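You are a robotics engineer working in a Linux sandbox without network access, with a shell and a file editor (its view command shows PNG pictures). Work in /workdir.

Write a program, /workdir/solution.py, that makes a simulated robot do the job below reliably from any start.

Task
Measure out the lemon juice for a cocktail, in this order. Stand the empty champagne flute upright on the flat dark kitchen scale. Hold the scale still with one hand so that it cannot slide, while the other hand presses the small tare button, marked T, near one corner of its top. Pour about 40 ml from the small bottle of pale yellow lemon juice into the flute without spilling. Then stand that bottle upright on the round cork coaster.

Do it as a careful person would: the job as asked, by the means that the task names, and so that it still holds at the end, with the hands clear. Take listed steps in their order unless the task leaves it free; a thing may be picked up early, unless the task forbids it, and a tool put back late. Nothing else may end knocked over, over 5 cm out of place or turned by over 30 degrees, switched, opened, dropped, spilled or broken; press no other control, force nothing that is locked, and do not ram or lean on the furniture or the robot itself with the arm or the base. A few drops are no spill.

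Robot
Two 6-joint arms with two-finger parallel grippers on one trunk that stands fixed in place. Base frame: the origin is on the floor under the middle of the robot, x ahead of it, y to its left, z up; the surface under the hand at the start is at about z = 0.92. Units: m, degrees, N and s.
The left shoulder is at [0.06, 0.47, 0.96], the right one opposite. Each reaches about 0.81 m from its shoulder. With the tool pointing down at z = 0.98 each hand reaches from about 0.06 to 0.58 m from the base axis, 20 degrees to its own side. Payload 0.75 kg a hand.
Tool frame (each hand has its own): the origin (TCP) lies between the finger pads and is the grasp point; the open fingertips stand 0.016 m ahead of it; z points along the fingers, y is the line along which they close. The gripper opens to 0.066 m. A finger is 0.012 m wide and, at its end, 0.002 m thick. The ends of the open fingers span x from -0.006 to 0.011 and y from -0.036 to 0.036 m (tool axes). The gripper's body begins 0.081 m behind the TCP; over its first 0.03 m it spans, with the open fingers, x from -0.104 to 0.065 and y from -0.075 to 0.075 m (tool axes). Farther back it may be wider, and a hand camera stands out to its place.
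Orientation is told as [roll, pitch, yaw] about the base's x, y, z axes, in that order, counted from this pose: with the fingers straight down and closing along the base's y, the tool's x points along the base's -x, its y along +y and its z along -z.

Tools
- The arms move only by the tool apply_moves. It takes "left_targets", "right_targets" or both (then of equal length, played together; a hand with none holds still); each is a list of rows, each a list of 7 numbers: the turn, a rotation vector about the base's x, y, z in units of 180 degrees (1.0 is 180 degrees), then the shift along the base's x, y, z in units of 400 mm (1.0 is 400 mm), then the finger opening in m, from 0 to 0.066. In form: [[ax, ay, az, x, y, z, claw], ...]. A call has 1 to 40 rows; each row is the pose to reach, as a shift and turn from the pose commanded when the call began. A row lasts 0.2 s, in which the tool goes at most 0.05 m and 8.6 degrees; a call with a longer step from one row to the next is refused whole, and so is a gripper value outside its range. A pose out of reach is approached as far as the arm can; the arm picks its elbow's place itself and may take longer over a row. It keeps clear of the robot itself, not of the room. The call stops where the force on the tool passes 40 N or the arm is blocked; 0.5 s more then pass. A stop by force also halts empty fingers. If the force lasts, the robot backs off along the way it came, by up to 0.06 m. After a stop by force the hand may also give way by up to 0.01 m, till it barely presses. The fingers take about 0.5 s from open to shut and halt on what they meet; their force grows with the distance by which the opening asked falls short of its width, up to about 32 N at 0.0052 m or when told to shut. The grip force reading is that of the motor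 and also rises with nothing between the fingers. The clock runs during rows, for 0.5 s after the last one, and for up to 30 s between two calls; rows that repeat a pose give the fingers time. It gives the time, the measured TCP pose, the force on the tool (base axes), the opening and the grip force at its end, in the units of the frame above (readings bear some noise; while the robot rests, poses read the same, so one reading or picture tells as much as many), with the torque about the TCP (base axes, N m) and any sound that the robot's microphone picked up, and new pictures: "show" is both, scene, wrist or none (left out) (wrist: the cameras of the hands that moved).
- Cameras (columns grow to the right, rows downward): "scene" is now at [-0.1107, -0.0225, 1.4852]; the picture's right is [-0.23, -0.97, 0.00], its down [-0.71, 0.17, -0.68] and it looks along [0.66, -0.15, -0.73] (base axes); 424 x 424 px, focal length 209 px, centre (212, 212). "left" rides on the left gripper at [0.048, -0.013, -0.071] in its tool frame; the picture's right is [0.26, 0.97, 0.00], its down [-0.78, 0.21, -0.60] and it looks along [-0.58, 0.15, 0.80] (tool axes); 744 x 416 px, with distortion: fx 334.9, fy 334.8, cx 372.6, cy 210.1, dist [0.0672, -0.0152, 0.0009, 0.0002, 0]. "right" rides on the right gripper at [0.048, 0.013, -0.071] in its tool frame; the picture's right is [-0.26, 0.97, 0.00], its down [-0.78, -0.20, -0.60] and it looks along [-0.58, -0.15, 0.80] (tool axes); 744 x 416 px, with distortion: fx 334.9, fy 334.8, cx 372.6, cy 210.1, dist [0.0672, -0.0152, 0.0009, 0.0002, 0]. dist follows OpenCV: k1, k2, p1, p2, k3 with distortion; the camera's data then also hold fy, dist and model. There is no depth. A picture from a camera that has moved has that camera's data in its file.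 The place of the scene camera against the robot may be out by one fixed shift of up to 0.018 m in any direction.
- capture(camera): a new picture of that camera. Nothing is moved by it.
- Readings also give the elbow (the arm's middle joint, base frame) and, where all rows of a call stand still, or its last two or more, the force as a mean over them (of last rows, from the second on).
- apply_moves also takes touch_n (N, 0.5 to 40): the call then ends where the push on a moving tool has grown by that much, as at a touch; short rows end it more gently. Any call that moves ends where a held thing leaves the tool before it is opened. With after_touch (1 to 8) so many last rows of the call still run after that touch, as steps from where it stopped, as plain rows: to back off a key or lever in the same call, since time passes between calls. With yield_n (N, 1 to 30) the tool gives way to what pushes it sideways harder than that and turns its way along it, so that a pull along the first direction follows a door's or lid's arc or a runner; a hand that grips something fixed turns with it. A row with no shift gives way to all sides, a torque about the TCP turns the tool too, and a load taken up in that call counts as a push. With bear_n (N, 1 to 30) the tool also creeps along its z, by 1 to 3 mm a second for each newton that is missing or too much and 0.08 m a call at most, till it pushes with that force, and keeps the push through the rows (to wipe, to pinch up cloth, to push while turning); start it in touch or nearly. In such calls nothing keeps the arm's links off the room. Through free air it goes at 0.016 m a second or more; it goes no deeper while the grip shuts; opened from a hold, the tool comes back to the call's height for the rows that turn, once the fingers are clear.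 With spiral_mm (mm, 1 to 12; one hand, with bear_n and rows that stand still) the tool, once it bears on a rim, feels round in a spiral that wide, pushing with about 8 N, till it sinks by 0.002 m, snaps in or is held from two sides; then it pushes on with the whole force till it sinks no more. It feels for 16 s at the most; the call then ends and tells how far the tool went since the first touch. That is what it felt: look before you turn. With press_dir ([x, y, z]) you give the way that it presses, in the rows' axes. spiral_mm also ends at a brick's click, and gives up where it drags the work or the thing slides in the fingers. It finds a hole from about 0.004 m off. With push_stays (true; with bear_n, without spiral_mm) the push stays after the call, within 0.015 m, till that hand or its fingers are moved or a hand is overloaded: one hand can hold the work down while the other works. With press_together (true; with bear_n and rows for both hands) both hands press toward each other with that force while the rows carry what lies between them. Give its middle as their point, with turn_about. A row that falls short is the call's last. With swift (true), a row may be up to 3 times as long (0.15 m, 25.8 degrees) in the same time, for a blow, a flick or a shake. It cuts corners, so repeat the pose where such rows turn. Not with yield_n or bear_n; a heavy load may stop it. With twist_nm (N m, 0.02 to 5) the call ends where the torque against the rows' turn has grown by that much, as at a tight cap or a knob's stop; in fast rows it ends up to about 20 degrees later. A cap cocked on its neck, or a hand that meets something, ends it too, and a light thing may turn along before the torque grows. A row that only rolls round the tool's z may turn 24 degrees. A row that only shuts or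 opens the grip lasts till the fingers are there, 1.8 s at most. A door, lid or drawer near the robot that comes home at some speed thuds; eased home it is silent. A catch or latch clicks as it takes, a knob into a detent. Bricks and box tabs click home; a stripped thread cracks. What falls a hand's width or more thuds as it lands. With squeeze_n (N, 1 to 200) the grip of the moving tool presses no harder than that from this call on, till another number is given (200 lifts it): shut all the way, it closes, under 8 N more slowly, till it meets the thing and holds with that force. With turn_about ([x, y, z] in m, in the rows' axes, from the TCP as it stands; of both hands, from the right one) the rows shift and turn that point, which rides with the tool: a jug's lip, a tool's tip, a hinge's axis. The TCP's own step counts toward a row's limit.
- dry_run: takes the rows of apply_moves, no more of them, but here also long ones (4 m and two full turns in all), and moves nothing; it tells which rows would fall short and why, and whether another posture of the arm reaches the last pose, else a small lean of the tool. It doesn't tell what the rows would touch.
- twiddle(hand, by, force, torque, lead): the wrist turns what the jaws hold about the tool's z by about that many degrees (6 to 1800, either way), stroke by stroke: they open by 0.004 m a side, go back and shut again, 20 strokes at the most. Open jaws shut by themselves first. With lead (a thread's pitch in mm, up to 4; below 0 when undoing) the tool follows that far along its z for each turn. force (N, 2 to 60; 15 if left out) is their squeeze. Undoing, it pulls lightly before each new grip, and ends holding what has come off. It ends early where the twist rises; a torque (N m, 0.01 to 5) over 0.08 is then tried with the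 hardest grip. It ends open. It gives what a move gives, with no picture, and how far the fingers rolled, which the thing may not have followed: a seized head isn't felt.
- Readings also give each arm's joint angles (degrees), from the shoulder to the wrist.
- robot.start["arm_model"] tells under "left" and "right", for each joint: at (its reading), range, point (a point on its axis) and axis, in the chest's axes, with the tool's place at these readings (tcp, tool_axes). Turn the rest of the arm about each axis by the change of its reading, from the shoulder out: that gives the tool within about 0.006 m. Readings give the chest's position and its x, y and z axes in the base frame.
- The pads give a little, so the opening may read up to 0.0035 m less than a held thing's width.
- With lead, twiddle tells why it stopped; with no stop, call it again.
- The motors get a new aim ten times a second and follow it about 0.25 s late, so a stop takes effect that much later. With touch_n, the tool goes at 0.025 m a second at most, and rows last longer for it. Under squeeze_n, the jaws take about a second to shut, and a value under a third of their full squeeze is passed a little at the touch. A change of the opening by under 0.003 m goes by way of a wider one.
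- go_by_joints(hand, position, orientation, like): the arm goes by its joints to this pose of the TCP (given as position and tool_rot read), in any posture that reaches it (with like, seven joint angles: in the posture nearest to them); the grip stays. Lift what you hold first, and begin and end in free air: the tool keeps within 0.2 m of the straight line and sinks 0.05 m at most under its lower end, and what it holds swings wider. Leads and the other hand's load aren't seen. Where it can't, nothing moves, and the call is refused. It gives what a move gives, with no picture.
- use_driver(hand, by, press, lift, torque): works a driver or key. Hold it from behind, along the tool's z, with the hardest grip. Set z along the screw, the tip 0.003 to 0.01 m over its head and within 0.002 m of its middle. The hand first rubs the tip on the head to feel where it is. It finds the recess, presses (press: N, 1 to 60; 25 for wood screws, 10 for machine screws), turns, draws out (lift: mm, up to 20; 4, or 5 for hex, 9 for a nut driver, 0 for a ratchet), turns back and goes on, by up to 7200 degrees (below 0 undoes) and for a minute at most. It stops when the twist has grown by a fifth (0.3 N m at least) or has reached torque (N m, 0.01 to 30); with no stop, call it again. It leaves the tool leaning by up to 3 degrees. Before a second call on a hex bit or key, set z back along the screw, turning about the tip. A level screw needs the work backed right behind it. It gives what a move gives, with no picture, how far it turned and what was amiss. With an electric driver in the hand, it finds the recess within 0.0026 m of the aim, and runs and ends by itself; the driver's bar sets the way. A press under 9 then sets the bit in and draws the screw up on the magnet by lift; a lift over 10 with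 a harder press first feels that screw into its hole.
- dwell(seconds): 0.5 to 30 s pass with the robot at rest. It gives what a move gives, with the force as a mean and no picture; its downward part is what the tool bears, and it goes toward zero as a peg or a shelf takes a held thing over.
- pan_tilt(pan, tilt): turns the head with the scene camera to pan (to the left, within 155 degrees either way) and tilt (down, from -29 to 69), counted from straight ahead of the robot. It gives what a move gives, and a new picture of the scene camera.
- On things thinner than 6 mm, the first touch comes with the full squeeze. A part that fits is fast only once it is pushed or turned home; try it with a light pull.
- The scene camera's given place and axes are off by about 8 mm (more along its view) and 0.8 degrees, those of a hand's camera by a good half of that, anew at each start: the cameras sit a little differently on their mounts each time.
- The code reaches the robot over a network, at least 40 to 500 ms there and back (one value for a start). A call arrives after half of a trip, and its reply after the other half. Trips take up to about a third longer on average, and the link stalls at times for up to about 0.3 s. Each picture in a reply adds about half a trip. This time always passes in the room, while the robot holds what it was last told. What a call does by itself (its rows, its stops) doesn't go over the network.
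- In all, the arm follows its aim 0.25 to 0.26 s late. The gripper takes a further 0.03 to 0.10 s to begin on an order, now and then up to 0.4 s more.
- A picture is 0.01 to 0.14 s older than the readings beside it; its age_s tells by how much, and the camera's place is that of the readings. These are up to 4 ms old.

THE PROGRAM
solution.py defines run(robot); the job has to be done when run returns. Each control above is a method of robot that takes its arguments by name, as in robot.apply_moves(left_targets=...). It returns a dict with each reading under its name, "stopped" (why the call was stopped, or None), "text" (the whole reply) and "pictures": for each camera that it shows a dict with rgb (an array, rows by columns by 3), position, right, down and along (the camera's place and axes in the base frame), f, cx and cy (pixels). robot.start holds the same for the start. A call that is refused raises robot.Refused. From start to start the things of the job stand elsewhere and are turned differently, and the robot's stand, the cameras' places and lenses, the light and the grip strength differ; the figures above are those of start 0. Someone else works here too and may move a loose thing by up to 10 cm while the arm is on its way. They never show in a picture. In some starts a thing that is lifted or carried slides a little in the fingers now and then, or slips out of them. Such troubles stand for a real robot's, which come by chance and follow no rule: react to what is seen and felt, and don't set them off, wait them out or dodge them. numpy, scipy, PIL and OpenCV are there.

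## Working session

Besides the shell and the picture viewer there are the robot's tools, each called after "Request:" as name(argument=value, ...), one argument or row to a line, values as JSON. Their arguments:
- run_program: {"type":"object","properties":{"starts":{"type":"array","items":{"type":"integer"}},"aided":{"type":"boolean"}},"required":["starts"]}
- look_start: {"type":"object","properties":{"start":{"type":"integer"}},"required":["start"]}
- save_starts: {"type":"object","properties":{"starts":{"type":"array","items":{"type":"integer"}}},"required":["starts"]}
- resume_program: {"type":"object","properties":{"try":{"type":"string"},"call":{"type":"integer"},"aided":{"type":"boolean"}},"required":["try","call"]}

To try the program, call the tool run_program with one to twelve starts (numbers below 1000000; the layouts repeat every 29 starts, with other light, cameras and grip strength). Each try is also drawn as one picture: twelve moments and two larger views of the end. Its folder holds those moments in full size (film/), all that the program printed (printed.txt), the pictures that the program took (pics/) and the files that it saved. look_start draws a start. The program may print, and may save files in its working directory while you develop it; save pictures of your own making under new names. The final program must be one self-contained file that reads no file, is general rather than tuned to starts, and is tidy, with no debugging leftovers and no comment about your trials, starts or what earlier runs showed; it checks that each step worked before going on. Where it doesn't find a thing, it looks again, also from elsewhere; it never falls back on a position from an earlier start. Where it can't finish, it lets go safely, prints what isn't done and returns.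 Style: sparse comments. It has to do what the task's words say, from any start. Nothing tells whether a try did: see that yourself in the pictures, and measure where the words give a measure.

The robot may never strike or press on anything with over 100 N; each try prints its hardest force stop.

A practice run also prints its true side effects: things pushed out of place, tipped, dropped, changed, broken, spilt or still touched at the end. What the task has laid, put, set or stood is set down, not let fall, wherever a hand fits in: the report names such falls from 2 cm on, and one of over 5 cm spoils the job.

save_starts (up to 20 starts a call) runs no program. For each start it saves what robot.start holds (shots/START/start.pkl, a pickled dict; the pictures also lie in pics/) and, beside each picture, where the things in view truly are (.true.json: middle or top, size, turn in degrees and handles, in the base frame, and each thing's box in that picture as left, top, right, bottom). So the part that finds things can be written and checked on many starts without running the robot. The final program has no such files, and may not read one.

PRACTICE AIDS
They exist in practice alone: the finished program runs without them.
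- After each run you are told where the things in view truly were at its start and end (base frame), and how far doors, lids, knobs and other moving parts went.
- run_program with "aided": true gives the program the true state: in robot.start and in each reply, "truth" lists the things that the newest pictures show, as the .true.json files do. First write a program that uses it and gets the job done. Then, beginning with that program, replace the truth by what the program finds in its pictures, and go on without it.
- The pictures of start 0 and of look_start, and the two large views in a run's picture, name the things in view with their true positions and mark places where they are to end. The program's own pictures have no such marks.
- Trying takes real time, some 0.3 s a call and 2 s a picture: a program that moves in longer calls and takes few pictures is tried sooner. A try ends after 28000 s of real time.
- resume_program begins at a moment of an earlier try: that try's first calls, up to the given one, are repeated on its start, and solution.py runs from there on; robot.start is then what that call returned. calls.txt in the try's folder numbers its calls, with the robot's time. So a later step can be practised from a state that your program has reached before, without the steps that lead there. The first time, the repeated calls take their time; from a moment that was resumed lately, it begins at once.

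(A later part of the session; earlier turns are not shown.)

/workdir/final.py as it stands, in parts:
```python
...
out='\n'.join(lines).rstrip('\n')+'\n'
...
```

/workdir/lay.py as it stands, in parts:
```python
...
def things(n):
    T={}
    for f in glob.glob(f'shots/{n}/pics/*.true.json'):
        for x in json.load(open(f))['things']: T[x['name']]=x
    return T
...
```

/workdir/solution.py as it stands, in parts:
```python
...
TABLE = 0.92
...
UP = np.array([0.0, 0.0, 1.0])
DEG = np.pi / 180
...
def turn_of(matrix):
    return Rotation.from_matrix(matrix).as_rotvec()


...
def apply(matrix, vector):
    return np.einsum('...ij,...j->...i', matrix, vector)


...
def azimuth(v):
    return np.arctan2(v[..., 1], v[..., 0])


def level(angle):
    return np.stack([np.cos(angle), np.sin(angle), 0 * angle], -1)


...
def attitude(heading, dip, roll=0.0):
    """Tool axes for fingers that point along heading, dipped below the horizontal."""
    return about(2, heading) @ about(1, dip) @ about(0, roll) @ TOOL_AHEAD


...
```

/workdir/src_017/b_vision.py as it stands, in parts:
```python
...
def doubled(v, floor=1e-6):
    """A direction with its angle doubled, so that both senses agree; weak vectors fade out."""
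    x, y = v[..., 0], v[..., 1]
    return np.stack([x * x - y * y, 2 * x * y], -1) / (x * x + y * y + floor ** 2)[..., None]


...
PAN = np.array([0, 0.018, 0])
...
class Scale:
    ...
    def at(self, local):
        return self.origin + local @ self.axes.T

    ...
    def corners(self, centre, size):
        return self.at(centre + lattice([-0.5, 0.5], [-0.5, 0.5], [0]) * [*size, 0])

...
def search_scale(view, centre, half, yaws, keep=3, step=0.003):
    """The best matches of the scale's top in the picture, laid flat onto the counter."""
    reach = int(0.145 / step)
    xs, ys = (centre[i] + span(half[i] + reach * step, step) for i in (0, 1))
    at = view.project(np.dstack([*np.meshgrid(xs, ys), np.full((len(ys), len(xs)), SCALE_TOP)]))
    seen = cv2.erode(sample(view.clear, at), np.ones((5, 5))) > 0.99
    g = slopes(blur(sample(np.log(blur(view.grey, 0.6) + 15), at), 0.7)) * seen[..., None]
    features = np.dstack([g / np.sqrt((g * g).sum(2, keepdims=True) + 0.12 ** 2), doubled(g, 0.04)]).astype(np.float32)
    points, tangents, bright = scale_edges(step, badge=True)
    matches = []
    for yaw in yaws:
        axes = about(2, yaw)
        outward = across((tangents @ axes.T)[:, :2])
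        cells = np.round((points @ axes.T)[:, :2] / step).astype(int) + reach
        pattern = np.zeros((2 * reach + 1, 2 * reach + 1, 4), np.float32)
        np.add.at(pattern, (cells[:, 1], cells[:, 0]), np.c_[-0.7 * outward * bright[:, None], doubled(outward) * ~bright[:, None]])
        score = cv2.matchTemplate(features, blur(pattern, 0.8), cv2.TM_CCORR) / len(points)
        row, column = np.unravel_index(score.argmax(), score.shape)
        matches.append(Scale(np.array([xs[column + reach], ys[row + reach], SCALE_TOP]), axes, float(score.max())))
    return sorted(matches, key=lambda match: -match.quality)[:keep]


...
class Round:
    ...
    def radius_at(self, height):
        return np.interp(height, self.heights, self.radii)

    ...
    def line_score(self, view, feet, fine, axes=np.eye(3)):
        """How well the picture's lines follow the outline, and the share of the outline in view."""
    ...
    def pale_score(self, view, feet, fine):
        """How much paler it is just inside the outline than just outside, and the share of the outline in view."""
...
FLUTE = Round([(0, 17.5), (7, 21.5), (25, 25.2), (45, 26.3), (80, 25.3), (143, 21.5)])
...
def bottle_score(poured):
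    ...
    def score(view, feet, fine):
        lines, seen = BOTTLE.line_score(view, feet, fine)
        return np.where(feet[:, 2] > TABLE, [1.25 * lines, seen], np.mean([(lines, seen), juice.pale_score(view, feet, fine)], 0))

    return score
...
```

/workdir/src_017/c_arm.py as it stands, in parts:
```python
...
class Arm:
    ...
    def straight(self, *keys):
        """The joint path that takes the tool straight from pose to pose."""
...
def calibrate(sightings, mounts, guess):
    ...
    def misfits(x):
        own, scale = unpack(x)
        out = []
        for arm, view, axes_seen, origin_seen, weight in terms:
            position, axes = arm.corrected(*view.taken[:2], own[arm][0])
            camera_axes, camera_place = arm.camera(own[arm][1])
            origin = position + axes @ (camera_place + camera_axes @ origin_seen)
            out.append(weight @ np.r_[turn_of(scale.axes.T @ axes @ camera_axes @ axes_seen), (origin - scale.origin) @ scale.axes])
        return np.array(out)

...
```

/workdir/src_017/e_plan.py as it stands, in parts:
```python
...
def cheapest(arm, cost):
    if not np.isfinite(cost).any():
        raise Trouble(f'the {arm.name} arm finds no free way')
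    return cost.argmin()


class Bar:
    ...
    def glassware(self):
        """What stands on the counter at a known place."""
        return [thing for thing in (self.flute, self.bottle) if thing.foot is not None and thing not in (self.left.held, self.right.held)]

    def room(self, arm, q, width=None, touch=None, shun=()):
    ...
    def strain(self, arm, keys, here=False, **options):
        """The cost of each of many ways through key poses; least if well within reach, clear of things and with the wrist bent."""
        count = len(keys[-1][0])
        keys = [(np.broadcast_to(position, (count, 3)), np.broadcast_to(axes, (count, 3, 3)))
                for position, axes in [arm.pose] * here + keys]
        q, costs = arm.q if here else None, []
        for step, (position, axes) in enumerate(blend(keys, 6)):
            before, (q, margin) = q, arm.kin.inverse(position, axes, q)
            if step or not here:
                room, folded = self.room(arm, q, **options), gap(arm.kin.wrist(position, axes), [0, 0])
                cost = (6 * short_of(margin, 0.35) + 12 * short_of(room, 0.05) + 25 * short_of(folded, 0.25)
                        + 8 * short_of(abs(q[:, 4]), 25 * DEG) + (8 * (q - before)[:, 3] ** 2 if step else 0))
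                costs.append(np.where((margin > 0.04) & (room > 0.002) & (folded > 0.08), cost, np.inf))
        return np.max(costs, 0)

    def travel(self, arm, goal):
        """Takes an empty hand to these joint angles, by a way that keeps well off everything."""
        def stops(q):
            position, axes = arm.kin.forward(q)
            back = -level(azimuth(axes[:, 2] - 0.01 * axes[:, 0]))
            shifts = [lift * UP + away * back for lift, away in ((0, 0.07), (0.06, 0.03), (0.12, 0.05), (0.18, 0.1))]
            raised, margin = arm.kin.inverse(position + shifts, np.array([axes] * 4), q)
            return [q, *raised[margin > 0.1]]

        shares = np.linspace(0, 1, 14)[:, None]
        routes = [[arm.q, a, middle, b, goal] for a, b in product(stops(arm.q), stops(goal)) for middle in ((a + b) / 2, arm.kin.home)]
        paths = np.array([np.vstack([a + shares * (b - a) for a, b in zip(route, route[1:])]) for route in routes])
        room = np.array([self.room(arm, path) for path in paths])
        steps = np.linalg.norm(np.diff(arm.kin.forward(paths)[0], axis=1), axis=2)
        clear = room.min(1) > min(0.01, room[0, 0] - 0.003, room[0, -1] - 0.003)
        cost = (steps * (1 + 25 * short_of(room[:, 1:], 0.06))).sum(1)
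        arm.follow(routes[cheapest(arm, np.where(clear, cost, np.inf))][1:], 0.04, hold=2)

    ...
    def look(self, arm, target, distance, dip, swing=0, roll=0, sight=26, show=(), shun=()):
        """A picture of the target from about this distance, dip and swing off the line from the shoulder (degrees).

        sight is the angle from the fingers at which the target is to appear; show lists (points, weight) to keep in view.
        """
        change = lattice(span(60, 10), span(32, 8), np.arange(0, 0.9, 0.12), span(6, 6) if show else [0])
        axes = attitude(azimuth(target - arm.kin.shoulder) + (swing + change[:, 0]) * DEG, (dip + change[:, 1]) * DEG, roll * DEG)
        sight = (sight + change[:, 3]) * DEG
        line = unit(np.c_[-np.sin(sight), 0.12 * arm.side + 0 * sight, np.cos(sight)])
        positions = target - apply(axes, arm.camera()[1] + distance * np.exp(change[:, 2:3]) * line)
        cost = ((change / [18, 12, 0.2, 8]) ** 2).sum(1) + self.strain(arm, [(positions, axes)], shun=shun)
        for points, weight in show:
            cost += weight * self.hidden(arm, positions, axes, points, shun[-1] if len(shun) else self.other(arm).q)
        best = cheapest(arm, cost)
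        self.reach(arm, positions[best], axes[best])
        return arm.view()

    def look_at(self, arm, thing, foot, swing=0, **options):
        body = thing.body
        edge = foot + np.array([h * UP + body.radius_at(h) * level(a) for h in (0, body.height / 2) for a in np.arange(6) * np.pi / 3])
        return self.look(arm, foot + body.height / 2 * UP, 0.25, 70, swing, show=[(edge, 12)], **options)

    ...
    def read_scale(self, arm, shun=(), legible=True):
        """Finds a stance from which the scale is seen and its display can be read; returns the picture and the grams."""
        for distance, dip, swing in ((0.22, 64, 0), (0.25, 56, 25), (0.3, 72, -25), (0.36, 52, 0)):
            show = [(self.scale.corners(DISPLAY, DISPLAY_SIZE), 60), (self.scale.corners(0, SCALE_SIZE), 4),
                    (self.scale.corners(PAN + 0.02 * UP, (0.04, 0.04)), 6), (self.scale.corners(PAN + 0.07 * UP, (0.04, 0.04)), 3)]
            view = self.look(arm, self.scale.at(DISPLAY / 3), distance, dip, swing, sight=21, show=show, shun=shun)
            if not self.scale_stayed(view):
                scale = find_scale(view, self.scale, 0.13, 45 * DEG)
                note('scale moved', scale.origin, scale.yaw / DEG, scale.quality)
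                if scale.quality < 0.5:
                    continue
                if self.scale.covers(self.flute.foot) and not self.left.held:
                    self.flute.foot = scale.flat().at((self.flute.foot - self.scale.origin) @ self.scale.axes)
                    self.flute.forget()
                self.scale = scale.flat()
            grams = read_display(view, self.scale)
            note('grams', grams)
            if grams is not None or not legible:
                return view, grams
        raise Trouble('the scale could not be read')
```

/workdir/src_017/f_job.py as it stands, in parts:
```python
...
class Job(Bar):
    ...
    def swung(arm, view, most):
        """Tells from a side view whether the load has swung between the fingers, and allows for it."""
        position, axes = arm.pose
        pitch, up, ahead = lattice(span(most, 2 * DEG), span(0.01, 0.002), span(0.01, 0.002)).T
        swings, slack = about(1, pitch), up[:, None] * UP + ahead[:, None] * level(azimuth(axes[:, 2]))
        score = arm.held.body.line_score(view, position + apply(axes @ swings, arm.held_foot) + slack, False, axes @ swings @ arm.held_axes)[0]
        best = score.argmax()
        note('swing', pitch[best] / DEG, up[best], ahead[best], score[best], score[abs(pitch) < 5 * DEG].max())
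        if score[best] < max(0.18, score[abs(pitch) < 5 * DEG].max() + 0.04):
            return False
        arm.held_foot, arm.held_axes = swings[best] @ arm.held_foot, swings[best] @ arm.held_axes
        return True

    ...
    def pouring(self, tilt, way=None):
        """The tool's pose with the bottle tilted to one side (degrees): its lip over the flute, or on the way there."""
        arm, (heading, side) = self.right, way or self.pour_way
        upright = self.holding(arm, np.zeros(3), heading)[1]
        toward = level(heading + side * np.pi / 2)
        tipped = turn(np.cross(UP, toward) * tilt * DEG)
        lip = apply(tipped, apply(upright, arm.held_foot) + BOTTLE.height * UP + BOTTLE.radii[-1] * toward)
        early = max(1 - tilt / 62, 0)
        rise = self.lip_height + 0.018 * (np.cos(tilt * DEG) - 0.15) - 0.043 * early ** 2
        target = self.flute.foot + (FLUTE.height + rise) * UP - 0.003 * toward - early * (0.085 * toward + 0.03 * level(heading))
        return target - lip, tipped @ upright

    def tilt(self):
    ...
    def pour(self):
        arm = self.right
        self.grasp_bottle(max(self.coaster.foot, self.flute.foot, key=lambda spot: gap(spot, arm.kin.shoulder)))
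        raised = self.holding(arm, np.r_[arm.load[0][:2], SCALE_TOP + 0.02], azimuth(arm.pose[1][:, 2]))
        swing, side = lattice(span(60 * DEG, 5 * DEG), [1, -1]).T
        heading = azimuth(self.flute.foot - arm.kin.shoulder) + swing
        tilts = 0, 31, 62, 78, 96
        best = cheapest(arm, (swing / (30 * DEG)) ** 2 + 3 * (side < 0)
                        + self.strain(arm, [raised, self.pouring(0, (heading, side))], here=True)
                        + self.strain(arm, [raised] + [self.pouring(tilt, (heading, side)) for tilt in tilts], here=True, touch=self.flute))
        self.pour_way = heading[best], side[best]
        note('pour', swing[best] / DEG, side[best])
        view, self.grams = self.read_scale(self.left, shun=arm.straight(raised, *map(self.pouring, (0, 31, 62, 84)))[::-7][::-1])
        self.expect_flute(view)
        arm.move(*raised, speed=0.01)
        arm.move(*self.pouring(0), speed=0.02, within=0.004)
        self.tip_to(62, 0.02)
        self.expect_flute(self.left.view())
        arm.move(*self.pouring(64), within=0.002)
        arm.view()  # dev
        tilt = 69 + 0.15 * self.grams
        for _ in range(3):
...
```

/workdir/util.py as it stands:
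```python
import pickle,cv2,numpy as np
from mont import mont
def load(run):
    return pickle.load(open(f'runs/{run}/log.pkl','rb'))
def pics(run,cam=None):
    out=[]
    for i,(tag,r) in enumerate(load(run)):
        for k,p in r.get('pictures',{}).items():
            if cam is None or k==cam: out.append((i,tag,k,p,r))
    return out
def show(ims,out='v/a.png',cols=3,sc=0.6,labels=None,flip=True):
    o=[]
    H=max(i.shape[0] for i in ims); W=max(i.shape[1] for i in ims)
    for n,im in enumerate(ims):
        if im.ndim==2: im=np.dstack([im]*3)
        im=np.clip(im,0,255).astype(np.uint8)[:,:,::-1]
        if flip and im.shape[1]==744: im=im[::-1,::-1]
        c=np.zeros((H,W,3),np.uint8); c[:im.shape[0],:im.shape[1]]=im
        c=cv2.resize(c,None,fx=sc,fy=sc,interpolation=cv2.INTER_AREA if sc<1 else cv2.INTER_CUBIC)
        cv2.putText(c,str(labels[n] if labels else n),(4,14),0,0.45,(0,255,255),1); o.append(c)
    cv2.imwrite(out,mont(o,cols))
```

```bash
cd /workdir; python3 - <<'E'
def sub(f,a,b,n=1):
    s=open(f).read(); assert s.count(a)==n,(f,a,s.count(a))
    open(f,'w').write(s.replace(a,b))
B,C,P,J='src/b_vision.py','src/c_arm.py','src/e_plan.py','src/f_job.py'
sub(B,'''        np.add.at(pattern, (cells[:, 1], cells[:, 0]), np.c_[-0.7 * outward * bright[:, None], doubled(outward) * ~bright[:, None]])
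''','''        expected = np.c_[-0.7 * outward * bright[:, None], doubled(outward) * ~bright[:, None]]
        np.add.at(pattern, (cells[:, 1], cells[:, 0]), expected)
''')
sub(B,'''        return np.where(feet[:, 2] > TABLE, [1.25 * lines, seen], np.mean([(lines, seen), juice.pale_score(view, feet, fine)], 0))
''','''        both = np.mean([(lines, seen), juice.pale_score(view, feet, fine)], 0)
        return np.where(feet[:, 2] > TABLE, [1.25 * lines, seen], both)
''')
sub(C,'''            out.append(weight @ np.r_[turn_of(scale.axes.T @ axes @ camera_axes @ axes_seen), (origin - scale.origin) @ scale.axes])
''','''            twist = turn_of(scale.axes.T @ axes @ camera_axes @ axes_seen)
            out.append(weight @ np.r_[twist, (origin - scale.origin) @ scale.axes])
''')
sub(P,'''        return [thing for thing in (self.flute, self.bottle) if thing.foot is not None and thing not in (self.left.held, self.right.held)]
''','''        held = self.left.held, self.right.held
        return [thing for thing in (self.flute, self.bottle) if thing.foot is not None and thing not in held]
''')
sub(P,'"""The cost of each of many ways through key poses; least if well within reach, clear of things and with the wrist bent."""',
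 '"""The cost of each of many ways through key poses; least if well within reach and clear of things."""')
sub(P,'''        routes = [[arm.q, a, middle, b, goal] for a, b in product(stops(arm.q), stops(goal)) for middle in ((a + b) / 2, arm.kin.home)]
''','''        routes = [[arm.q, a, middle, b, goal]
                  for a, b in product(stops(arm.q), stops(goal)) for middle in ((a + b) / 2, arm.kin.home)]
''')
sub(P,'''        axes = attitude(azimuth(target - arm.kin.shoulder) + (swing + change[:, 0]) * DEG, (dip + change[:, 1]) * DEG, roll * DEG)
''','''        heading = azimuth(target - arm.kin.shoulder) + (swing + change[:, 0]) * DEG
        axes = attitude(heading, (dip + change[:, 1]) * DEG, roll * DEG)
''')
sub(P,'''        edge = foot + np.array([h * UP + body.radius_at(h) * level(a) for h in (0, body.height / 2) for a in np.arange(6) * np.pi / 3])
''','''        ring = level(np.arange(6) * np.pi / 3)
        edge = foot + np.vstack([h * UP + body.radius_at(h) * ring for h in (0, body.height / 2)])
''')
sub(P,'''                    (self.scale.corners(PAN + 0.02 * UP, (0.04, 0.04)), 6), (self.scale.corners(PAN + 0.07 * UP, (0.04, 0.04)), 3)]
''','''                    (self.scale.corners(PAN + 0.02 * UP, (0.04, 0.04)), 6),
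                    (self.scale.corners(PAN + 0.07 * UP, (0.04, 0.04)), 3)]
''')
sub(J,'''        score = arm.held.body.line_score(view, position + apply(axes @ swings, arm.held_foot) + slack, False, axes @ swings @ arm.held_axes)[0]
''','''        feet = position + apply(axes @ swings, arm.held_foot) + slack
        score = arm.held.body.line_score(view, feet, False, axes @ swings @ arm.held_axes)[0]
''')
sub(J,'''        target = self.flute.foot + (FLUTE.height + rise) * UP - 0.003 * toward - early * (0.085 * toward + 0.03 * level(heading))
        return target - lip, tipped @ upright
''','''        short = 0.003 * toward + early * (0.085 * toward + 0.03 * level(heading))
        return self.flute.foot + (FLUTE.height + rise) * UP - short - lip, tipped @ upright
''')
sub(J,'''        tilts = 0, 31, 62, 78, 96
        best = cheapest(arm, (swing / (30 * DEG)) ** 2 + 3 * (side < 0)
                        + self.strain(arm, [raised, self.pouring(0, (heading, side))], here=True)
                        + self.strain(arm, [raised] + [self.pouring(tilt, (heading, side)) for tilt in tilts], here=True, touch=self.flute))
''','''        keys = [raised] + [self.pouring(tilt, (heading, side)) for tilt in (0, 31, 62, 78, 96)]
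        best = cheapest(arm, (swing / (30 * DEG)) ** 2 + 3 * (side < 0) + self.strain(arm, keys[:2], here=True)
                        + self.strain(arm, keys, here=True, touch=self.flute))
''')
sub(J,'''        view, self.grams = self.read_scale(self.left, shun=arm.straight(raised, *map(self.pouring, (0, 31, 62, 84)))[::-7][::-1])
''','''        way = arm.straight(raised, *map(self.pouring, (0, 31, 62, 84)))
        view, self.grams = self.read_scale(self.left, shun=way[::-7][::-1])
''')
E
timeout 300 python3 mock2.py 0 12 2 | cut -c1-260; python3 final.py; python3 -m py_compile solution.py; python3 -m pyflakes solution.py 2>&1 | head; grep -nE "open\(|pickle|truth|import |#" solution.py | cut -c1-130; sed -n '/^# -* the job/,$p' solution.py
```

```text
Done: the scale shows 40 g of juice.
12 t 354 calls 242 pics 79 cpu 7 jump 11 [('grasp', 0.0, 45.0), ('carry', 0.0, 0.03, 0.0), ('carry', -20.0, 0.03, 0.0), ('hover', -15.0, 60.0), ('hover', -45.0, 45.0), ('grasp', 24.0, 6.0), ('pour', 20.0, -1.0), ('carry', 10.0, 0.03, 0.05)]
Done: the scale shows 40 g of juice.
2 t 340 calls 236 pics 79 cpu 6 jump 11 [('grasp', 0.0, 45.0), ('carry', 0.0, 0.03, 0.0), ('carry', -10.0, 0.03, 0.0), ('hover', -15.0, 55.0), ('hover', -22.5, 45.0), ('grasp', -24.0, 6.0), ('pour', -20.0, 1.0), ('carry', -20.0, 0.03, 0.0)]
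unused: ['_', 'run']
1422 lines; longest 132 ; over 130: 11
python3.13: No module named pyflakes
2:from contextlib import suppress
3:from functools import cached_property
4:from itertools import product
6:import cv2
7:import numpy as np
8:from scipy.optimize import least_squares
9:from scipy.spatial.transform import Rotation
22:# ---------------------------------------------------------------- geometry
165:# ---------------------------------------------------------------- pictures
274:# ---------------------------------------------------------------- the fingers
276:# Corners of one shut finger in the tool frame, and the straight edges between them.
316:# ---------------------------------------------------------------- the scale
318:# The scale's own frame: on its top, x to the reader's right, y away from the reader.
399:# ---------------------------------------------------------------- round things
519:# ---------------------------------------------------------------- an arm
727:# ---------------------------------------------------------------- the display
729:# Ink of the display's signs, 0 to f, in 15 rows of 8.
790:# ---------------------------------------------------------------- finding the way
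929:    # ------------------------------------------------------------ finding things
1060:# ---------------------------------------------------------------- the job
1063:DOSE = 41  # grams in 40 ml of lemon juice
1065:FLUTE_TAPER = 0.12  # change of width with height where it is gripped
1087:    # ------------------------------------------------------------ handling
1222:    # ------------------------------------------------------------ the flute
1248:    # ------------------------------------------------------------ the tare
1289:    # ------------------------------------------------------------ the juice
1343:            if grams > before + 8 * (now - then):  # more than can flow: a finger rests on the rim
# ---------------------------------------------------------------- the job

FINGER_TIP = np.array([0.007, 0, 0.017])
DOSE = 41  # grams in 40 ml of lemon juice
HOVER = 0.015
FLUTE_TAPER = 0.12  # change of width with height where it is gripped


class Job(Bar):
    def __init__(self, robot):
        super().__init__(robot)
        self.tared, self.grams = False, 0
        self.pour_way, self.lip_height = None, 0.025

    def open_steps(self):
        """What is still to do, in order, as (words, method)."""
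        flute, bottle, coaster = self.flute, self.bottle, self.coaster
        on_pan = flute.seen and gap(flute.foot, self.scale.at(PAN)) < 0.045
        on_coaster = bottle.seen and coaster.seen and not self.right.held and gap(bottle.foot, coaster.foot) < 0.016
        steps = [(self.scale, 'find the scale', self.survey),
                 (flute.seen and bottle.seen and coaster.seen, 'find the flute, the bottle and the coaster', self.find_things),
                 (on_pan, 'stand the flute on the scale', self.stand_flute),
                 (self.tared, 'tare the scale', self.tare),
                 (self.grams >= DOSE - 3, 'pour 40 ml of juice', self.pour),
                 (on_coaster, 'stand the bottle on the coaster', self.stand_bottle)]
        return [(words, method) for done, words, method in steps if not done]

    # ------------------------------------------------------------ handling

    def grasp(self, arm, thing, height, depth, dips, squeeze, then):
        """Closes in on a thing under the camera's watch and grips it, so that it can also be brought to the place then."""
        def stages(heading, dip):
            spot, ahead = thing.foot + height * UP, level(heading)
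            return [(spot - 0.1 * ahead + 0.015 * UP, attitude(heading, 52 * DEG)),
                    (spot - 0.06 * ahead, attitude(heading, np.maximum(dip, 38 * DEG))),
                    (spot - 0.04 * ahead, attitude(heading, dip)), (spot - depth * ahead, attitude(heading, dip))]

        self.park(self.other(arm))
        self.relocate(arm, thing)
        swing, dip = lattice(span(80 * DEG, 8 * DEG), np.array(dips) * DEG).T
        heading = azimuth(thing.foot - arm.kin.shoulder) + swing
        spare = np.minimum(arm.kin.inverse(thing.foot + (height + 0.085) * UP, attitude(heading, dip))[1],
                           arm.kin.inverse(then + (height + 0.06) * UP, attitude(azimuth(then - arm.kin.shoulder), dip))[1])
        best = cheapest(arm, (swing / (30 * DEG)) ** 2 + ((dip - dip[0]) / (8 * DEG)) ** 2 + 30 * short_of(spare, 0.5)
                        + self.strain(arm, stages(heading, dip), touch=thing))
        way = heading[best], dip[best]
        self.reach(arm, *stages(*way)[0])
        for stage in (1, 2):
            if not self.track(thing, arm.view()):
                self.back_off(arm)
                raise Trouble(f'the {thing.name} is no longer in its place')
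            arm.move(*stages(*way)[stage], within=0.004)
        arm.move(*stages(*way)[3], speed=0.01, within=0.0015)
        arm.fingers(0, rows=8, squeeze_n=squeeze)
        if abs(arm.width - 2 * thing.body.radius_at(height)) > 0.005:
            thing.forget()
            self.let_go(arm)
            raise Trouble(f'the {thing.name} was not gripped')
        position, axes = arm.pose
        arm.held, arm.held_width = thing, arm.width
        arm.held_axes, arm.held_foot = axes.T, axes.T @ (thing.foot - position) * [1, 0, 1]

    @staticmethod
    def holding(arm, foot, heading):
        """The tool's pose that has the load upright with its foot here."""
        upright = arm.held_axes.T
        axes = about(2, heading - azimuth(upright[:, 2])) @ upright
        return foot - apply(axes, arm.held_foot), axes

    def slid(self, arm):
        """Tells from the grip's width whether the tapering flute has slid in the fingers, and allows for it."""
        slide = (arm.held_width - arm.width) / FLUTE_TAPER
        if arm.held is not self.flute or abs(slide) < 0.004:
            return False
        arm.held_foot, arm.held_width = arm.held_foot - slide * arm.held_axes[:, 2], arm.width
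        return True

    @staticmethod
    def swung(arm, view, most):
        """Tells from a side view whether the load has swung between the fingers, and allows for it."""
        position, axes = arm.pose
        pitch, up, ahead = lattice(span(most, 2 * DEG), span(0.01, 0.002), span(0.01, 0.002)).T
        swings, slack = about(1, pitch), up[:, None] * UP + ahead[:, None] * level(azimuth(axes[:, 2]))
        feet = position + apply(axes @ swings, arm.held_foot) + slack
        score = arm.held.body.line_score(view, feet, False, axes @ swings @ arm.held_axes)[0]
        best = score.argmax()
        if score[best] < max(0.18, score[abs(pitch) < 5 * DEG].max() + 0.04):
            return False
        arm.held_foot, arm.held_axes = swings[best] @ arm.held_foot, swings[best] @ arm.held_axes
        return True

    def way_to(self, arm, spot):
        """Places of the foot and headings that bring the load to just over a spot, no higher than need be."""
        foot, before = arm.load[0], azimuth(arm.pose[1][:, 2])
        swing, lift, aside = lattice(span(70 * DEG, 10 * DEG), [0.03, 0.07, 0.19], span(0.15, 0.05)).T
        heading, height = azimuth(spot - arm.kin.shoulder) + swing, (SCALE_TOP + lift)[:, None] * UP
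        middle = (foot + spot) / 2 * [1, 1, 0]
        keys = [(foot * [1, 1, 0] + height, before + 0 * swing),
                (middle + aside[:, None] * level(azimuth(arm.kin.shoulder - middle)) + height, (before + heading) / 2),
                (spot * [1, 1, 0] + height, heading), (spot + HOVER * UP + 0 * height, heading)]
        best = cheapest(arm, (swing / (30 * DEG)) ** 2 + 40 * lift + (aside / 0.07) ** 2
                        + self.strain(arm, [self.holding(arm, *key) for key in keys], here=True))
        return np.array([np.r_[foot[best], heading[best]] for foot, heading in keys])

    def carry(self, arm, spot):
        """Goes in short legs, and lifts the load clear again whenever it has slid."""
        keys = self.way_to(arm, spot)
        legs = [np.linspace(a, b, int(gap(a, b) / 0.05) + 2)[1:] for a, b in zip(keys, keys[1:])]
        for stop in np.vstack([keys[0], *legs]):
            for _ in range(3):
                arm.move(*self.holding(arm, stop[:3], stop[3]), speed=0.015)
                if not self.slid(arm):
                    break
        arm.move(*self.holding(arm, keys[-1, :3], keys[-1, 3]), within=0.003)

    def set_down(self, arm):
        """Lowers the load till it stands, and lets it go."""
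        floor = self.resting(arm.held, arm.load[0])[2]
        for depth in np.arange(0.006, 0.045, 0.007):
            self.slid(arm)
            position, axes = arm.pose
            arm.move(position + (floor - depth - arm.load[0][2]) * UP, axes, speed=0.005, hold=2, free=False)
            if arm.load[0][2] > floor - depth + 0.003:
                break
        self.let_go(arm)

    def let_go(self, arm):
        if arm.held:
            arm.held.forget()
            arm.held.foot, arm.held = self.resting(arm.held, arm.load[0]), None
        arm.fingers(min(arm.width + 0.004, OPEN), rows=2)
        arm.fingers(OPEN)
        self.back_off(arm)

    @staticmethod
    def back_off(arm):
        position, axes = arm.pose
        arm.move(position - 0.07 * level(azimuth(axes[:, 2])) + 0.015 * UP, axes, speed=0.012)

    @staticmethod
    def lift_off(arm):
        arm.move(arm.pose[0] + 0.07 * UP, speed=0.02)
        arm.fingers(OPEN, rows=1)

    def clear_hands(self):
        """Puts back what is held and takes both hands out of the way."""
        for arm in (self.right, self.left):
            if arm.lost_load():
                self.let_go(arm)
            elif arm.held:
                if arm is self.right and self.tilt() > 10:
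                    self.tip_to(0, 0.03)
            elif arm.grip < OPEN:
                self.lift_off(arm)
        for arm in sorted(self.arms, key=lambda arm: bool(arm.held)):
            if arm.held:
                if gap(arm.load[0], arm.held.foot) > 0.015:
                    with suppress(Trouble):
                        self.carry(arm, self.resting(arm.held, arm.held.foot))
                self.set_down(arm)
            self.park(arm)

    # ------------------------------------------------------------ the flute

    def flute_spot(self):
        """The middle of the pan, or a little nearer to the pouring arm where that is at full stretch."""
        centre, shoulder = self.scale.at(PAN), self.right.kin.shoulder
        return centre + np.clip(gap(centre, shoulder) - 0.75, 0, 0.025) * level(azimuth(shoulder - centre))

    def stand_flute(self):
        arm = self.left
        self.grasp(arm, self.flute, 0.088, 0, (45, 38, 30, 22), 20, self.flute_spot())
        for _ in range(4):
            way = arm.straight(*(self.holding(arm, key[:3], key[3]) for key in self.way_to(arm, self.flute_spot())))
            self.read_scale(self.right, shun=way[::-8][::-1], legible=False)
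            self.carry(arm, self.flute_spot())
            view = self.right.view()
            if not self.slid(arm) and not self.swung(arm, view, 40 * DEG) and self.scale_stayed(view):
                break
        else:
            raise Trouble('the flute does not come to hang straight over the pan')
        self.set_down(arm)
        self.park(self.right)
        view, grams = self.read_scale(arm)
        if not self.tared and grams < 30:
            raise Trouble('the scale does not bear the flute')
        self.track(self.flute, view)

    # ------------------------------------------------------------ the tare

    def press(self, arm, local, newtons):
        """Leans the shut finger tips on a spot of the scale."""
        spot = self.scale.at(local)
        swing, dip = lattice(span(60 * DEG, 7.5 * DEG), np.arange(45, 76, 5) * DEG).T
        axes = attitude(azimuth(spot - arm.kin.shoulder) + swing, dip)
        tips = apply(axes, FINGER_TIP)
        best = cheapest(arm, ((swing + arm.side * 15 * DEG) / (25 * DEG)) ** 2 + ((dip - 60 * DEG) / (10 * DEG)) ** 2
                        + self.strain(arm, [(spot - tips + 0.07 * UP, axes)], touch=self.scale)
                        + self.strain(arm, [(spot - tips + 0.07 * UP, axes), (spot - tips, axes)], width=0, touch=self.scale))
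        axes, tip = axes[best], tips[best]
        self.reach(arm, spot - tip + 0.07 * UP, axes)
        arm.fingers(0, squeeze_n=10)
        if arm is self.left:
            self.expect_scale(spot, local, shun=arm.straight((spot - tip, axes))[-1:])
        arm.move(spot - tip + 0.008 * UP, axes, speed=0.012, within=0.0015)
        arm.move(spot - tip - 0.004 * UP, axes, speed=0.006, free=False)
        arm.push(FINGER_TIP, newtons)
        miss = arm.pose[0] + arm.pose[1] @ FINGER_TIP - spot
        if abs(miss[2]) > 0.008:
            raise Trouble(f'the {arm.name} hand does not bear on the scale')
        return spot

    def expect_scale(self, spot, local, shun=()):
        self.read_scale(self.right, shun, legible=False)
        if gap(spot, self.scale.at(local)) > 0.01:
            raise Trouble('the scale has moved')

    def tare(self):
        self.expect_scale(self.press(self.left, HOLD_SPOT, 10), HOLD_SPOT)
        self.press(self.right, BUTTON, 5)
        for arm in (self.right, self.left):
            self.lift_off(arm)
        self.park(self.left)
        view, grams = self.read_scale(self.right)
        if grams:
            raise Trouble(f'the scale shows {grams} g after the tare')
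        self.tared = True
        self.track(self.flute, view)

    # ------------------------------------------------------------ the juice

    def grasp_bottle(self, then):
        self.grasp(self.right, self.bottle, 0.103, 0.004, (6, 12, 18), 200, then)

    def pouring(self, tilt, way=None):
        """The tool's pose with the bottle tilted to one side (degrees): its lip over the flute, or on the way there."""
        arm, (heading, side) = self.right, way or self.pour_way
        upright = self.holding(arm, np.zeros(3), heading)[1]
        toward = level(heading + side * np.pi / 2)
        tipped = turn(np.cross(UP, toward) * tilt * DEG)
        lip = apply(tipped, apply(upright, arm.held_foot) + BOTTLE.height * UP + BOTTLE.radii[-1] * toward)
        early = max(1 - tilt / 62, 0)
        rise = self.lip_height + 0.018 * (np.cos(tilt * DEG) - 0.15) - 0.043 * early ** 2
        short = 0.003 * toward + early * (0.085 * toward + 0.03 * level(heading))
        return self.flute.foot + (FLUTE.height + rise) * UP - short - lip, tipped @ upright

    def tilt(self):
        return np.arccos(min(self.right.load[1][2, 2], 1)) / DEG

    def tip_to(self, tilt, speed):
        steps = np.linspace(self.tilt(), tilt, int(abs(tilt - self.tilt()) / 5) + 2)[1:]
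        self.right.follow(self.right.straight(*map(self.pouring, steps)), speed, hold=0)

    def expect_flute(self, view):
        before = self.flute.foot
        view.blank(*self.right.all_balls(self.right.q), np.linalg.norm(before + FLUTE.height * UP - view.place))
        if not self.track(self.flute, view) or gap(before, self.flute.foot) > 0.007:
            self.flute.forget()
            raise Trouble('the flute is no longer in its place')

    def weigh(self):
        """The time and the display's grams, as the left camera sees them."""
        for _ in range(2):
            view = self.left.view()
            grams = read_display(view, self.scale)
            if grams is None and self.scale_stayed(view):
                grams = read_display(view, self.scale)
            if grams is not None:
                self.bottle.score = bottle_score(grams)
                return self.right.time, grams
        raise Trouble('the display could not be read')

    def trickle(self, tilt):
        """Tips the bottle on by small steps, for a flow that slackens toward the dose; returns the last tilt."""
        then, before, flow = self.right.time, self.grams, 0.0
        for _ in range(60):
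            missing = DOSE - before
            if flow >= np.clip(missing / 8, 0.8, 2):
                self.right.wait(0.5)
            else:
                tilt += 1.5 if before < 2 else np.clip(missing / 15, 0.6, 1.3)
                self.tip_to(tilt, 0.012)
            now, grams = self.weigh()
            if grams > before + 8 * (now - then):  # more than can flow: a finger rests on the rim
                self.lip_height += 0.003
                self.tip_to(tilt, 0.012)
                now, grams = self.weigh()
            flow = (grams - before) / (now - then)
            if grams + flow * (0.4 + 0.5 * (now - then)) >= DOSE - 1 or (grams >= DOSE - 3 and flow < 0.8):
                return tilt
            then, before = now, grams
            if tilt > 89 + 0.25 * grams:
                break
        raise Trouble('no juice arrives in the flute')

    def pour(self):
        arm = self.right
        self.grasp_bottle(max(self.coaster.foot, self.flute.foot, key=lambda spot: gap(spot, arm.kin.shoulder)))
        raised = self.holding(arm, np.r_[arm.load[0][:2], SCALE_TOP + 0.02], azimuth(arm.pose[1][:, 2]))
        swing, side = lattice(span(60 * DEG, 5 * DEG), [1, -1]).T
        heading = azimuth(self.flute.foot - arm.kin.shoulder) + swing
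        keys = [raised] + [self.pouring(tilt, (heading, side)) for tilt in (0, 31, 62, 78, 96)]
        best = cheapest(arm, (swing / (30 * DEG)) ** 2 + 3 * (side < 0) + self.strain(arm, keys[:2], here=True)
                        + self.strain(arm, keys, here=True, touch=self.flute))
        self.pour_way = heading[best], side[best]
        way = arm.straight(raised, *map(self.pouring, (0, 31, 62, 84)))
        view, self.grams = self.read_scale(self.left, shun=way[::-7][::-1])
        self.expect_flute(view)
        arm.move(*raised, speed=0.01)
        arm.move(*self.pouring(0), speed=0.02, within=0.004)
        self.tip_to(62, 0.02)
        self.expect_flute(self.left.view())
        arm.move(*self.pouring(64), within=0.002)
        tilt = 69 + 0.15 * self.grams
        for _ in range(3):
            if self.grams >= DOSE - 3:
                break
            tilt = self.trickle(tilt) - 2
            self.tip_to(tilt - 12, 0.03)
            arm.wait(2.5)
            self.grams = self.weigh()[1]
        self.tip_to(0, 0.02)
        if self.grams < DOSE - 3:
            raise Trouble(f'the flute holds only {self.grams} g')
        self.swung(arm, self.left.view(), 14 * DEG)
        self.park(self.left)

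    def stand_bottle(self):
        arm = self.right
        if not arm.held:
            self.relocate(arm, self.coaster)
            self.grasp_bottle(self.coaster.foot)
        self.coaster_stayed()
        for _ in range(3):
            self.carry(arm, self.coaster.foot + COASTER.height * UP)
            if self.coaster_stayed():
                break
        self.set_down(arm)
        self.coaster.forget()


def run(robot):
    def attempt(step):
        try:
            step()
        except (Trouble, robot.Refused) as trouble:
            print(f'Setback: {trouble}.')
            return False
        return True

    job, setbacks = Job(robot), []
    for _ in range(30):
        steps = job.open_steps()
        if not steps or setbacks.count(steps[0]) > 3:
            break
        if not attempt(steps[0][1]):
            setbacks.append(steps[0])
            if not any(attempt(job.clear_hands) for _ in range(3)):
                break
    attempt(job.clear_hands)
    left_over = [words for words, _ in job.open_steps()]
    print('Not done: ' + '; '.join(left_over) + '.' if left_over else f'Done: the scale shows {job.grams} g of juice.')
```

Request:
run_program(
  starts=[2903,5820,8722,11624,14526,17428],
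)

```text
start 2903: the program ran to its end; ended at 303 s after 191 calls; force stops 0; side effects: none; picture: runs/018_start2903/film.png
truly, at the start (base frame, m): champagne flute middle [0.583, 0.271, 0.991], turned 88.0 degrees; kitchen scale pan top [0.546, 0.005, 0.938], turned -105.0 degrees; kitchen scale middle [0.529, 0.01, 0.929], turned -105.0 degrees; lemon juice bottle middle [0.496, -0.315, 0.979], turned -142.0 degrees; coaster middle [0.674, -0.214, 0.923], turned 123.0 degrees; gin stopper middle [0.615, 0.445, 0.932], turned -90.0 degrees; dial middle [0.635, 0.6, 0.968], turned to 0.0 degrees (shut 0.0, open 355.0); kitchen timer middle [0.635, 0.6, 0.937], turned -90.0 degrees; bar spoon middle [0.595, -0.66, 0.924], turned -88.0 degrees
truly, at the end (base frame, m): champagne flute middle [0.549, 0.006, 1.009], turned 39.0 degrees; kitchen scale pan top [0.546, 0.006, 0.938], turned -105.0 degrees; kitchen scale middle [0.529, 0.01, 0.929], turned -105.0 degrees; kitchen scale tare button middle [0.431, -0.02, 0.939], slid to -0.0 (shut 0.0, open 0.002); lemon juice bottle middle [0.674, -0.21, 0.985], turned -126.0 degrees; coaster middle [0.674, -0.214, 0.923], turned 123.0 degrees; gin stopper middle [0.615, 0.445, 0.932], turned -90.0 degrees; dial middle [0.635, 0.6, 0.968], turned to 0.0 degrees (shut 0.0, open 355.0); kitchen timer middle [0.635, 0.6, 0.937], turned -90.0 degrees; bar spoon middle [0.595, -0.66, 0.924], turned -88.0 degrees
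truly, parts that move: dial turns from 0 (shut) to 355 (open) degrees: 0 at the start, 0 to 0 on the way, 0 at the end; kitchen scale tare button slides from 0 (shut) to 2 (open) mm: -0 at the start, -0 to 2 on the way, -0 at the end
Done: the scale shows 39 g of juice.

start 5820: the program ran to its end; ended at 301 s after 189 calls; force stops 0; side effects: none; picture: runs/018_start5820/film.png
truly, at the start (base frame, m): champagne flute middle [0.568, 0.223, 0.991], turned 31.0 degrees; kitchen scale pan top [0.404, 0.057, 0.938], turned -96.0 degrees; kitchen scale middle [0.386, 0.059, 0.929], turned -96.0 degrees; lemon juice bottle middle [0.324, -0.136, 0.979], turned -136.0 degrees; coaster middle [0.612, -0.085, 0.923], turned -69.0 degrees; gin stopper middle [0.565, 0.495, 0.932], turned -90.0 degrees; bar spoon middle [0.545, -0.61, 0.924], turned -88.0 degrees; dial middle [0.585, 0.65, 0.968], turned to 0.0 degrees (shut 0.0, open 355.0); kitchen timer middle [0.585, 0.65, 0.937], turned -90.0 degrees
truly, at the end (base frame, m): champagne flute middle [0.401, 0.057, 1.009], turned 7.0 degrees; kitchen scale pan top [0.404, 0.057, 0.938], turned -96.0 degrees; kitchen scale middle [0.386, 0.059, 0.929], turned -96.0 degrees; kitchen scale tare button middle [0.295, 0.013, 0.939], slid to -0.0 (shut 0.0, open 0.002); lemon juice bottle middle [0.616, -0.083, 0.985], turned -139.0 degrees; coaster middle [0.612, -0.085, 0.923], turned -69.0 degrees; gin stopper middle [0.565, 0.495, 0.932], turned -90.0 degrees; bar spoon middle [0.545, -0.61, 0.924], turned -88.0 degrees; dial middle [0.585, 0.65, 0.968], turned to 0.0 degrees (shut 0.0, open 355.0); kitchen timer middle [0.585, 0.65, 0.937], turned -90.0 degrees
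truly, parts that move: dial turns from 0 (shut) to 355 (open) degrees: 0 at the start, 0 to 0 on the way, 0 at the end; kitchen scale tare button slides from 0 (shut) to 2 (open) mm: -0 at the start, -0 to 2 on the way, -0 at the end
Done: the scale shows 39 g of juice.

start 8722: the program ran to its end; ended at 367 s after 181 calls; force stops 0; side effects: none; picture: runs/018_start8722/film.png
truly, at the start (base frame, m): champagne flute middle [0.562, 0.151, 0.991], turned -158.0 degrees; kitchen scale pan top [0.499, -0.032, 0.938], turned -97.0 degrees; kitchen scale middle [0.481, -0.03, 0.929], turned -97.0 degrees; lemon juice bottle middle [0.414, -0.191, 0.979], turned 171.0 degrees; coaster middle [0.55, -0.361, 0.923], turned -160.0 degrees; dial middle [0.585, 0.55, 0.968], turned to 0.0 degrees (shut 0.0, open 355.0); gin stopper middle [0.565, 0.395, 0.932], turned -90.0 degrees; kitchen timer middle [0.585, 0.55, 0.937], turned -90.0 degrees; bar spoon middle [0.545, -0.71, 0.924], turned -88.0 degrees
truly, at the end (base frame, m): champagne flute middle [0.496, -0.034, 1.009], turned 149.0 degrees; kitchen scale pan top [0.499, -0.032, 0.938], turned -97.0 degrees; kitchen scale middle [0.481, -0.029, 0.929], turned -97.0 degrees; kitchen scale tare button middle [0.389, -0.074, 0.939], slid to -0.0 (shut 0.0, open 0.002); lemon juice bottle middle [0.552, -0.361, 0.985], turned 159.0 degrees; coaster middle [0.55, -0.361, 0.923], turned -160.0 degrees; dial middle [0.585, 0.55, 0.968], turned to 0.0 degrees (shut 0.0, open 355.0); gin stopper middle [0.565, 0.395, 0.932], turned -90.0 degrees; kitchen timer middle [0.585, 0.55, 0.937], turned -90.0 degrees; bar spoon middle [0.545, -0.71, 0.924], turned -88.0 degrees
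truly, parts that move: dial turns from 0 (shut) to 355 (open) degrees: 0 at the start, 0 to 0 on the way, 0 at the end; kitchen scale tare button slides from 0 (shut) to 2 (open) mm: -0 at the start, -0 to 2 on the way, -0 at the end
Done: the scale shows 40 g of juice.

start 11624: the program ran to its end; ended at 308 s after 191 calls; force stops 0; side effects: none; picture: runs/018_start11624/film.png
truly, at the start (base frame, m): champagne flute middle [0.537, 0.208, 0.991], turned -36.0 degrees; kitchen scale pan top [0.424, -0.05, 0.938], turned -90.0 degrees; kitchen scale middle [0.406, -0.05, 0.929], turned -90.0 degrees; lemon juice bottle middle [0.321, -0.352, 0.979], turned -82.0 degrees; coaster middle [0.613, -0.169, 0.923], turned 79.0 degrees; dial middle [0.585, 0.55, 0.968], turned to 0.0 degrees (shut 0.0, open 355.0); gin stopper middle [0.565, 0.395, 0.932], turned -90.0 degrees; kitchen timer middle [0.585, 0.55, 0.937], turned -90.0 degrees; bar spoon middle [0.545, -0.71, 0.924], turned -88.0 degrees
truly, at the end (base frame, m): champagne flute middle [0.422, -0.051, 1.009], turned -72.0 degrees; kitchen scale pan top [0.424, -0.05, 0.938], turned -90.0 degrees; kitchen scale middle [0.406, -0.05, 0.929], turned -90.0 degrees; kitchen scale tare button middle [0.32, -0.105, 0.939], slid to -0.0 (shut 0.0, open 0.002); lemon juice bottle middle [0.602, -0.172, 0.985], turned -41.0 degrees; coaster middle [0.613, -0.169, 0.923], turned 79.0 degrees; dial middle [0.585, 0.55, 0.968], turned to 0.0 degrees (shut 0.0, open 355.0); gin stopper middle [0.565, 0.395, 0.932], turned -90.0 degrees; kitchen timer middle [0.585, 0.55, 0.937], turned -90.0 degrees; bar spoon middle [0.545, -0.71, 0.924], turned -88.0 degrees
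truly, parts that move: dial turns from 0 (shut) to 355 (open) degrees: 0 at the start, 0 to 0 on the way, 0 at the end; kitchen scale tare button slides from 0 (shut) to 2 (open) mm: -0 at the start, -0 to 2 on the way, -0 at the end
Done: the scale shows 40 g of juice.

start 14526: the program ran to its end; ended at 324 s after 193 calls; force stops 0; side effects: none; picture: runs/018_start14526/film.png
truly, at the start (base frame, m): champagne flute middle [0.597, 0.242, 0.991], turned 170.0 degrees; kitchen scale pan top [0.425, 0.023, 0.938], turned -62.0 degrees; kitchen scale middle [0.409, 0.014, 0.929], turned -62.0 degrees; lemon juice bottle middle [0.348, -0.271, 0.979], turned -34.0 degrees; coaster middle [0.691, -0.286, 0.923], turned 24.0 degrees; gin stopper middle [0.565, 0.495, 0.932], turned -90.0 degrees; bar spoon middle [0.545, -0.61, 0.924], turned -88.0 degrees; dial middle [0.585, 0.65, 0.968], turned to 0.0 degrees (shut 0.0, open 355.0); kitchen timer middle [0.585, 0.65, 0.937], turned -90.0 degrees
truly, at the end (base frame, m): champagne flute middle [0.424, 0.024, 1.009], turned 143.0 degrees; kitchen scale pan top [0.425, 0.023, 0.938], turned -62.0 degrees; kitchen scale middle [0.409, 0.014, 0.929], turned -62.0 degrees; kitchen scale tare button middle [0.359, -0.075, 0.939], slid to -0.0 (shut 0.0, open 0.002); lemon juice bottle middle [0.695, -0.286, 0.985], turned -22.0 degrees; coaster middle [0.691, -0.286, 0.923], turned 24.0 degrees; gin stopper middle [0.565, 0.495, 0.932], turned -90.0 degrees; bar spoon middle [0.545, -0.61, 0.924], turned -88.0 degrees; dial middle [0.585, 0.65, 0.968], turned to 0.0 degrees (shut 0.0, open 355.0); kitchen timer middle [0.585, 0.65, 0.937], turned -90.0 degrees
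truly, parts that move: dial turns from 0 (shut) to 355 (open) degrees: 0 at the start, 0 to 0 on the way, 0 at the end; kitchen scale tare button slides from 0 (shut) to 2 (open) mm: -0 at the start, -0 to 2 on the way, -0 at the end
Done: the scale shows 42 g of juice.

start 17428: the program ran to its end; ended at 333 s after 182 calls; force stops 0; side effects: none; picture: runs/018_start17428/film.png
truly, at the start (base frame, m): champagne flute middle [0.578, 0.214, 0.991], turned 97.0 degrees; kitchen scale pan top [0.415, 0.071, 0.938], turned -81.0 degrees; kitchen scale middle [0.397, 0.068, 0.929], turned -81.0 degrees; lemon juice bottle middle [0.328, -0.236, 0.979], turned -174.0 degrees; coaster middle [0.635, -0.183, 0.923], turned -56.0 degrees; gin stopper middle [0.565, 0.495, 0.932], turned -90.0 degrees; bar spoon middle [0.545, -0.61, 0.924], turned -88.0 degrees; dial middle [0.585, 0.65, 0.968], turned to 0.0 degrees (shut 0.0, open 355.0); kitchen timer middle [0.585, 0.65, 0.937], turned -90.0 degrees
truly, at the end (base frame, m): champagne flute middle [0.416, 0.071, 1.009], turned 75.0 degrees; kitchen scale pan top [0.415, 0.071, 0.938], turned -81.0 degrees; kitchen scale middle [0.397, 0.068, 0.929], turned -81.0 degrees; kitchen scale tare button middle [0.321, 0.0, 0.939], slid to -0.0 (shut 0.0, open 0.002); lemon juice bottle middle [0.637, -0.187, 0.985], turned -163.0 degrees; coaster middle [0.635, -0.183, 0.923], turned -56.0 degrees; gin stopper middle [0.565, 0.495, 0.932], turned -90.0 degrees; bar spoon middle [0.545, -0.61, 0.924], turned -88.0 degrees; dial middle [0.585, 0.65, 0.968], turned to 0.0 degrees (shut 0.0, open 355.0); kitchen timer middle [0.585, 0.65, 0.937], turned -90.0 degrees
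truly, parts that move: dial turns from 0 (shut) to 355 (open) degrees: 0 at the start, 0 to 0 on the way, 0 at the end; kitchen scale tare button slides from 0 (shut) to 2 (open) mm: -0 at the start, -0 to 2 on the way, -0 at the end
Done: the scale shows 39 g of juice.
```

```bash
cd /workdir; cmp solution.py runs/018_start2903/solution.py && echo same; ls runs/018_start2903; ls runs/018_start2903/pics | grep png | tail -12; cat t28.py
```

```text
same
calls.txt
film
film.png
pics
printed.txt
solution.py
189_left.png
191_left.png
193_left.png
195_left.png
197_left.png
201_left.png
203_left.png
205_scene.png
213_scene.png
219_right.png
222_right.png
224_scene.png
import sys,glob,cv2
from util import show
fs=sorted(glob.glob(f'runs/{sys.argv[1]}/pics/*.png')); a,b=map(int,sys.argv[2:4])
show([cv2.imread(f)[:,:,::-1] for f in fs[a:b]],cols=3,sc=.62,labels=[f.split('/')[-1] for f in fs[a:b]])
```

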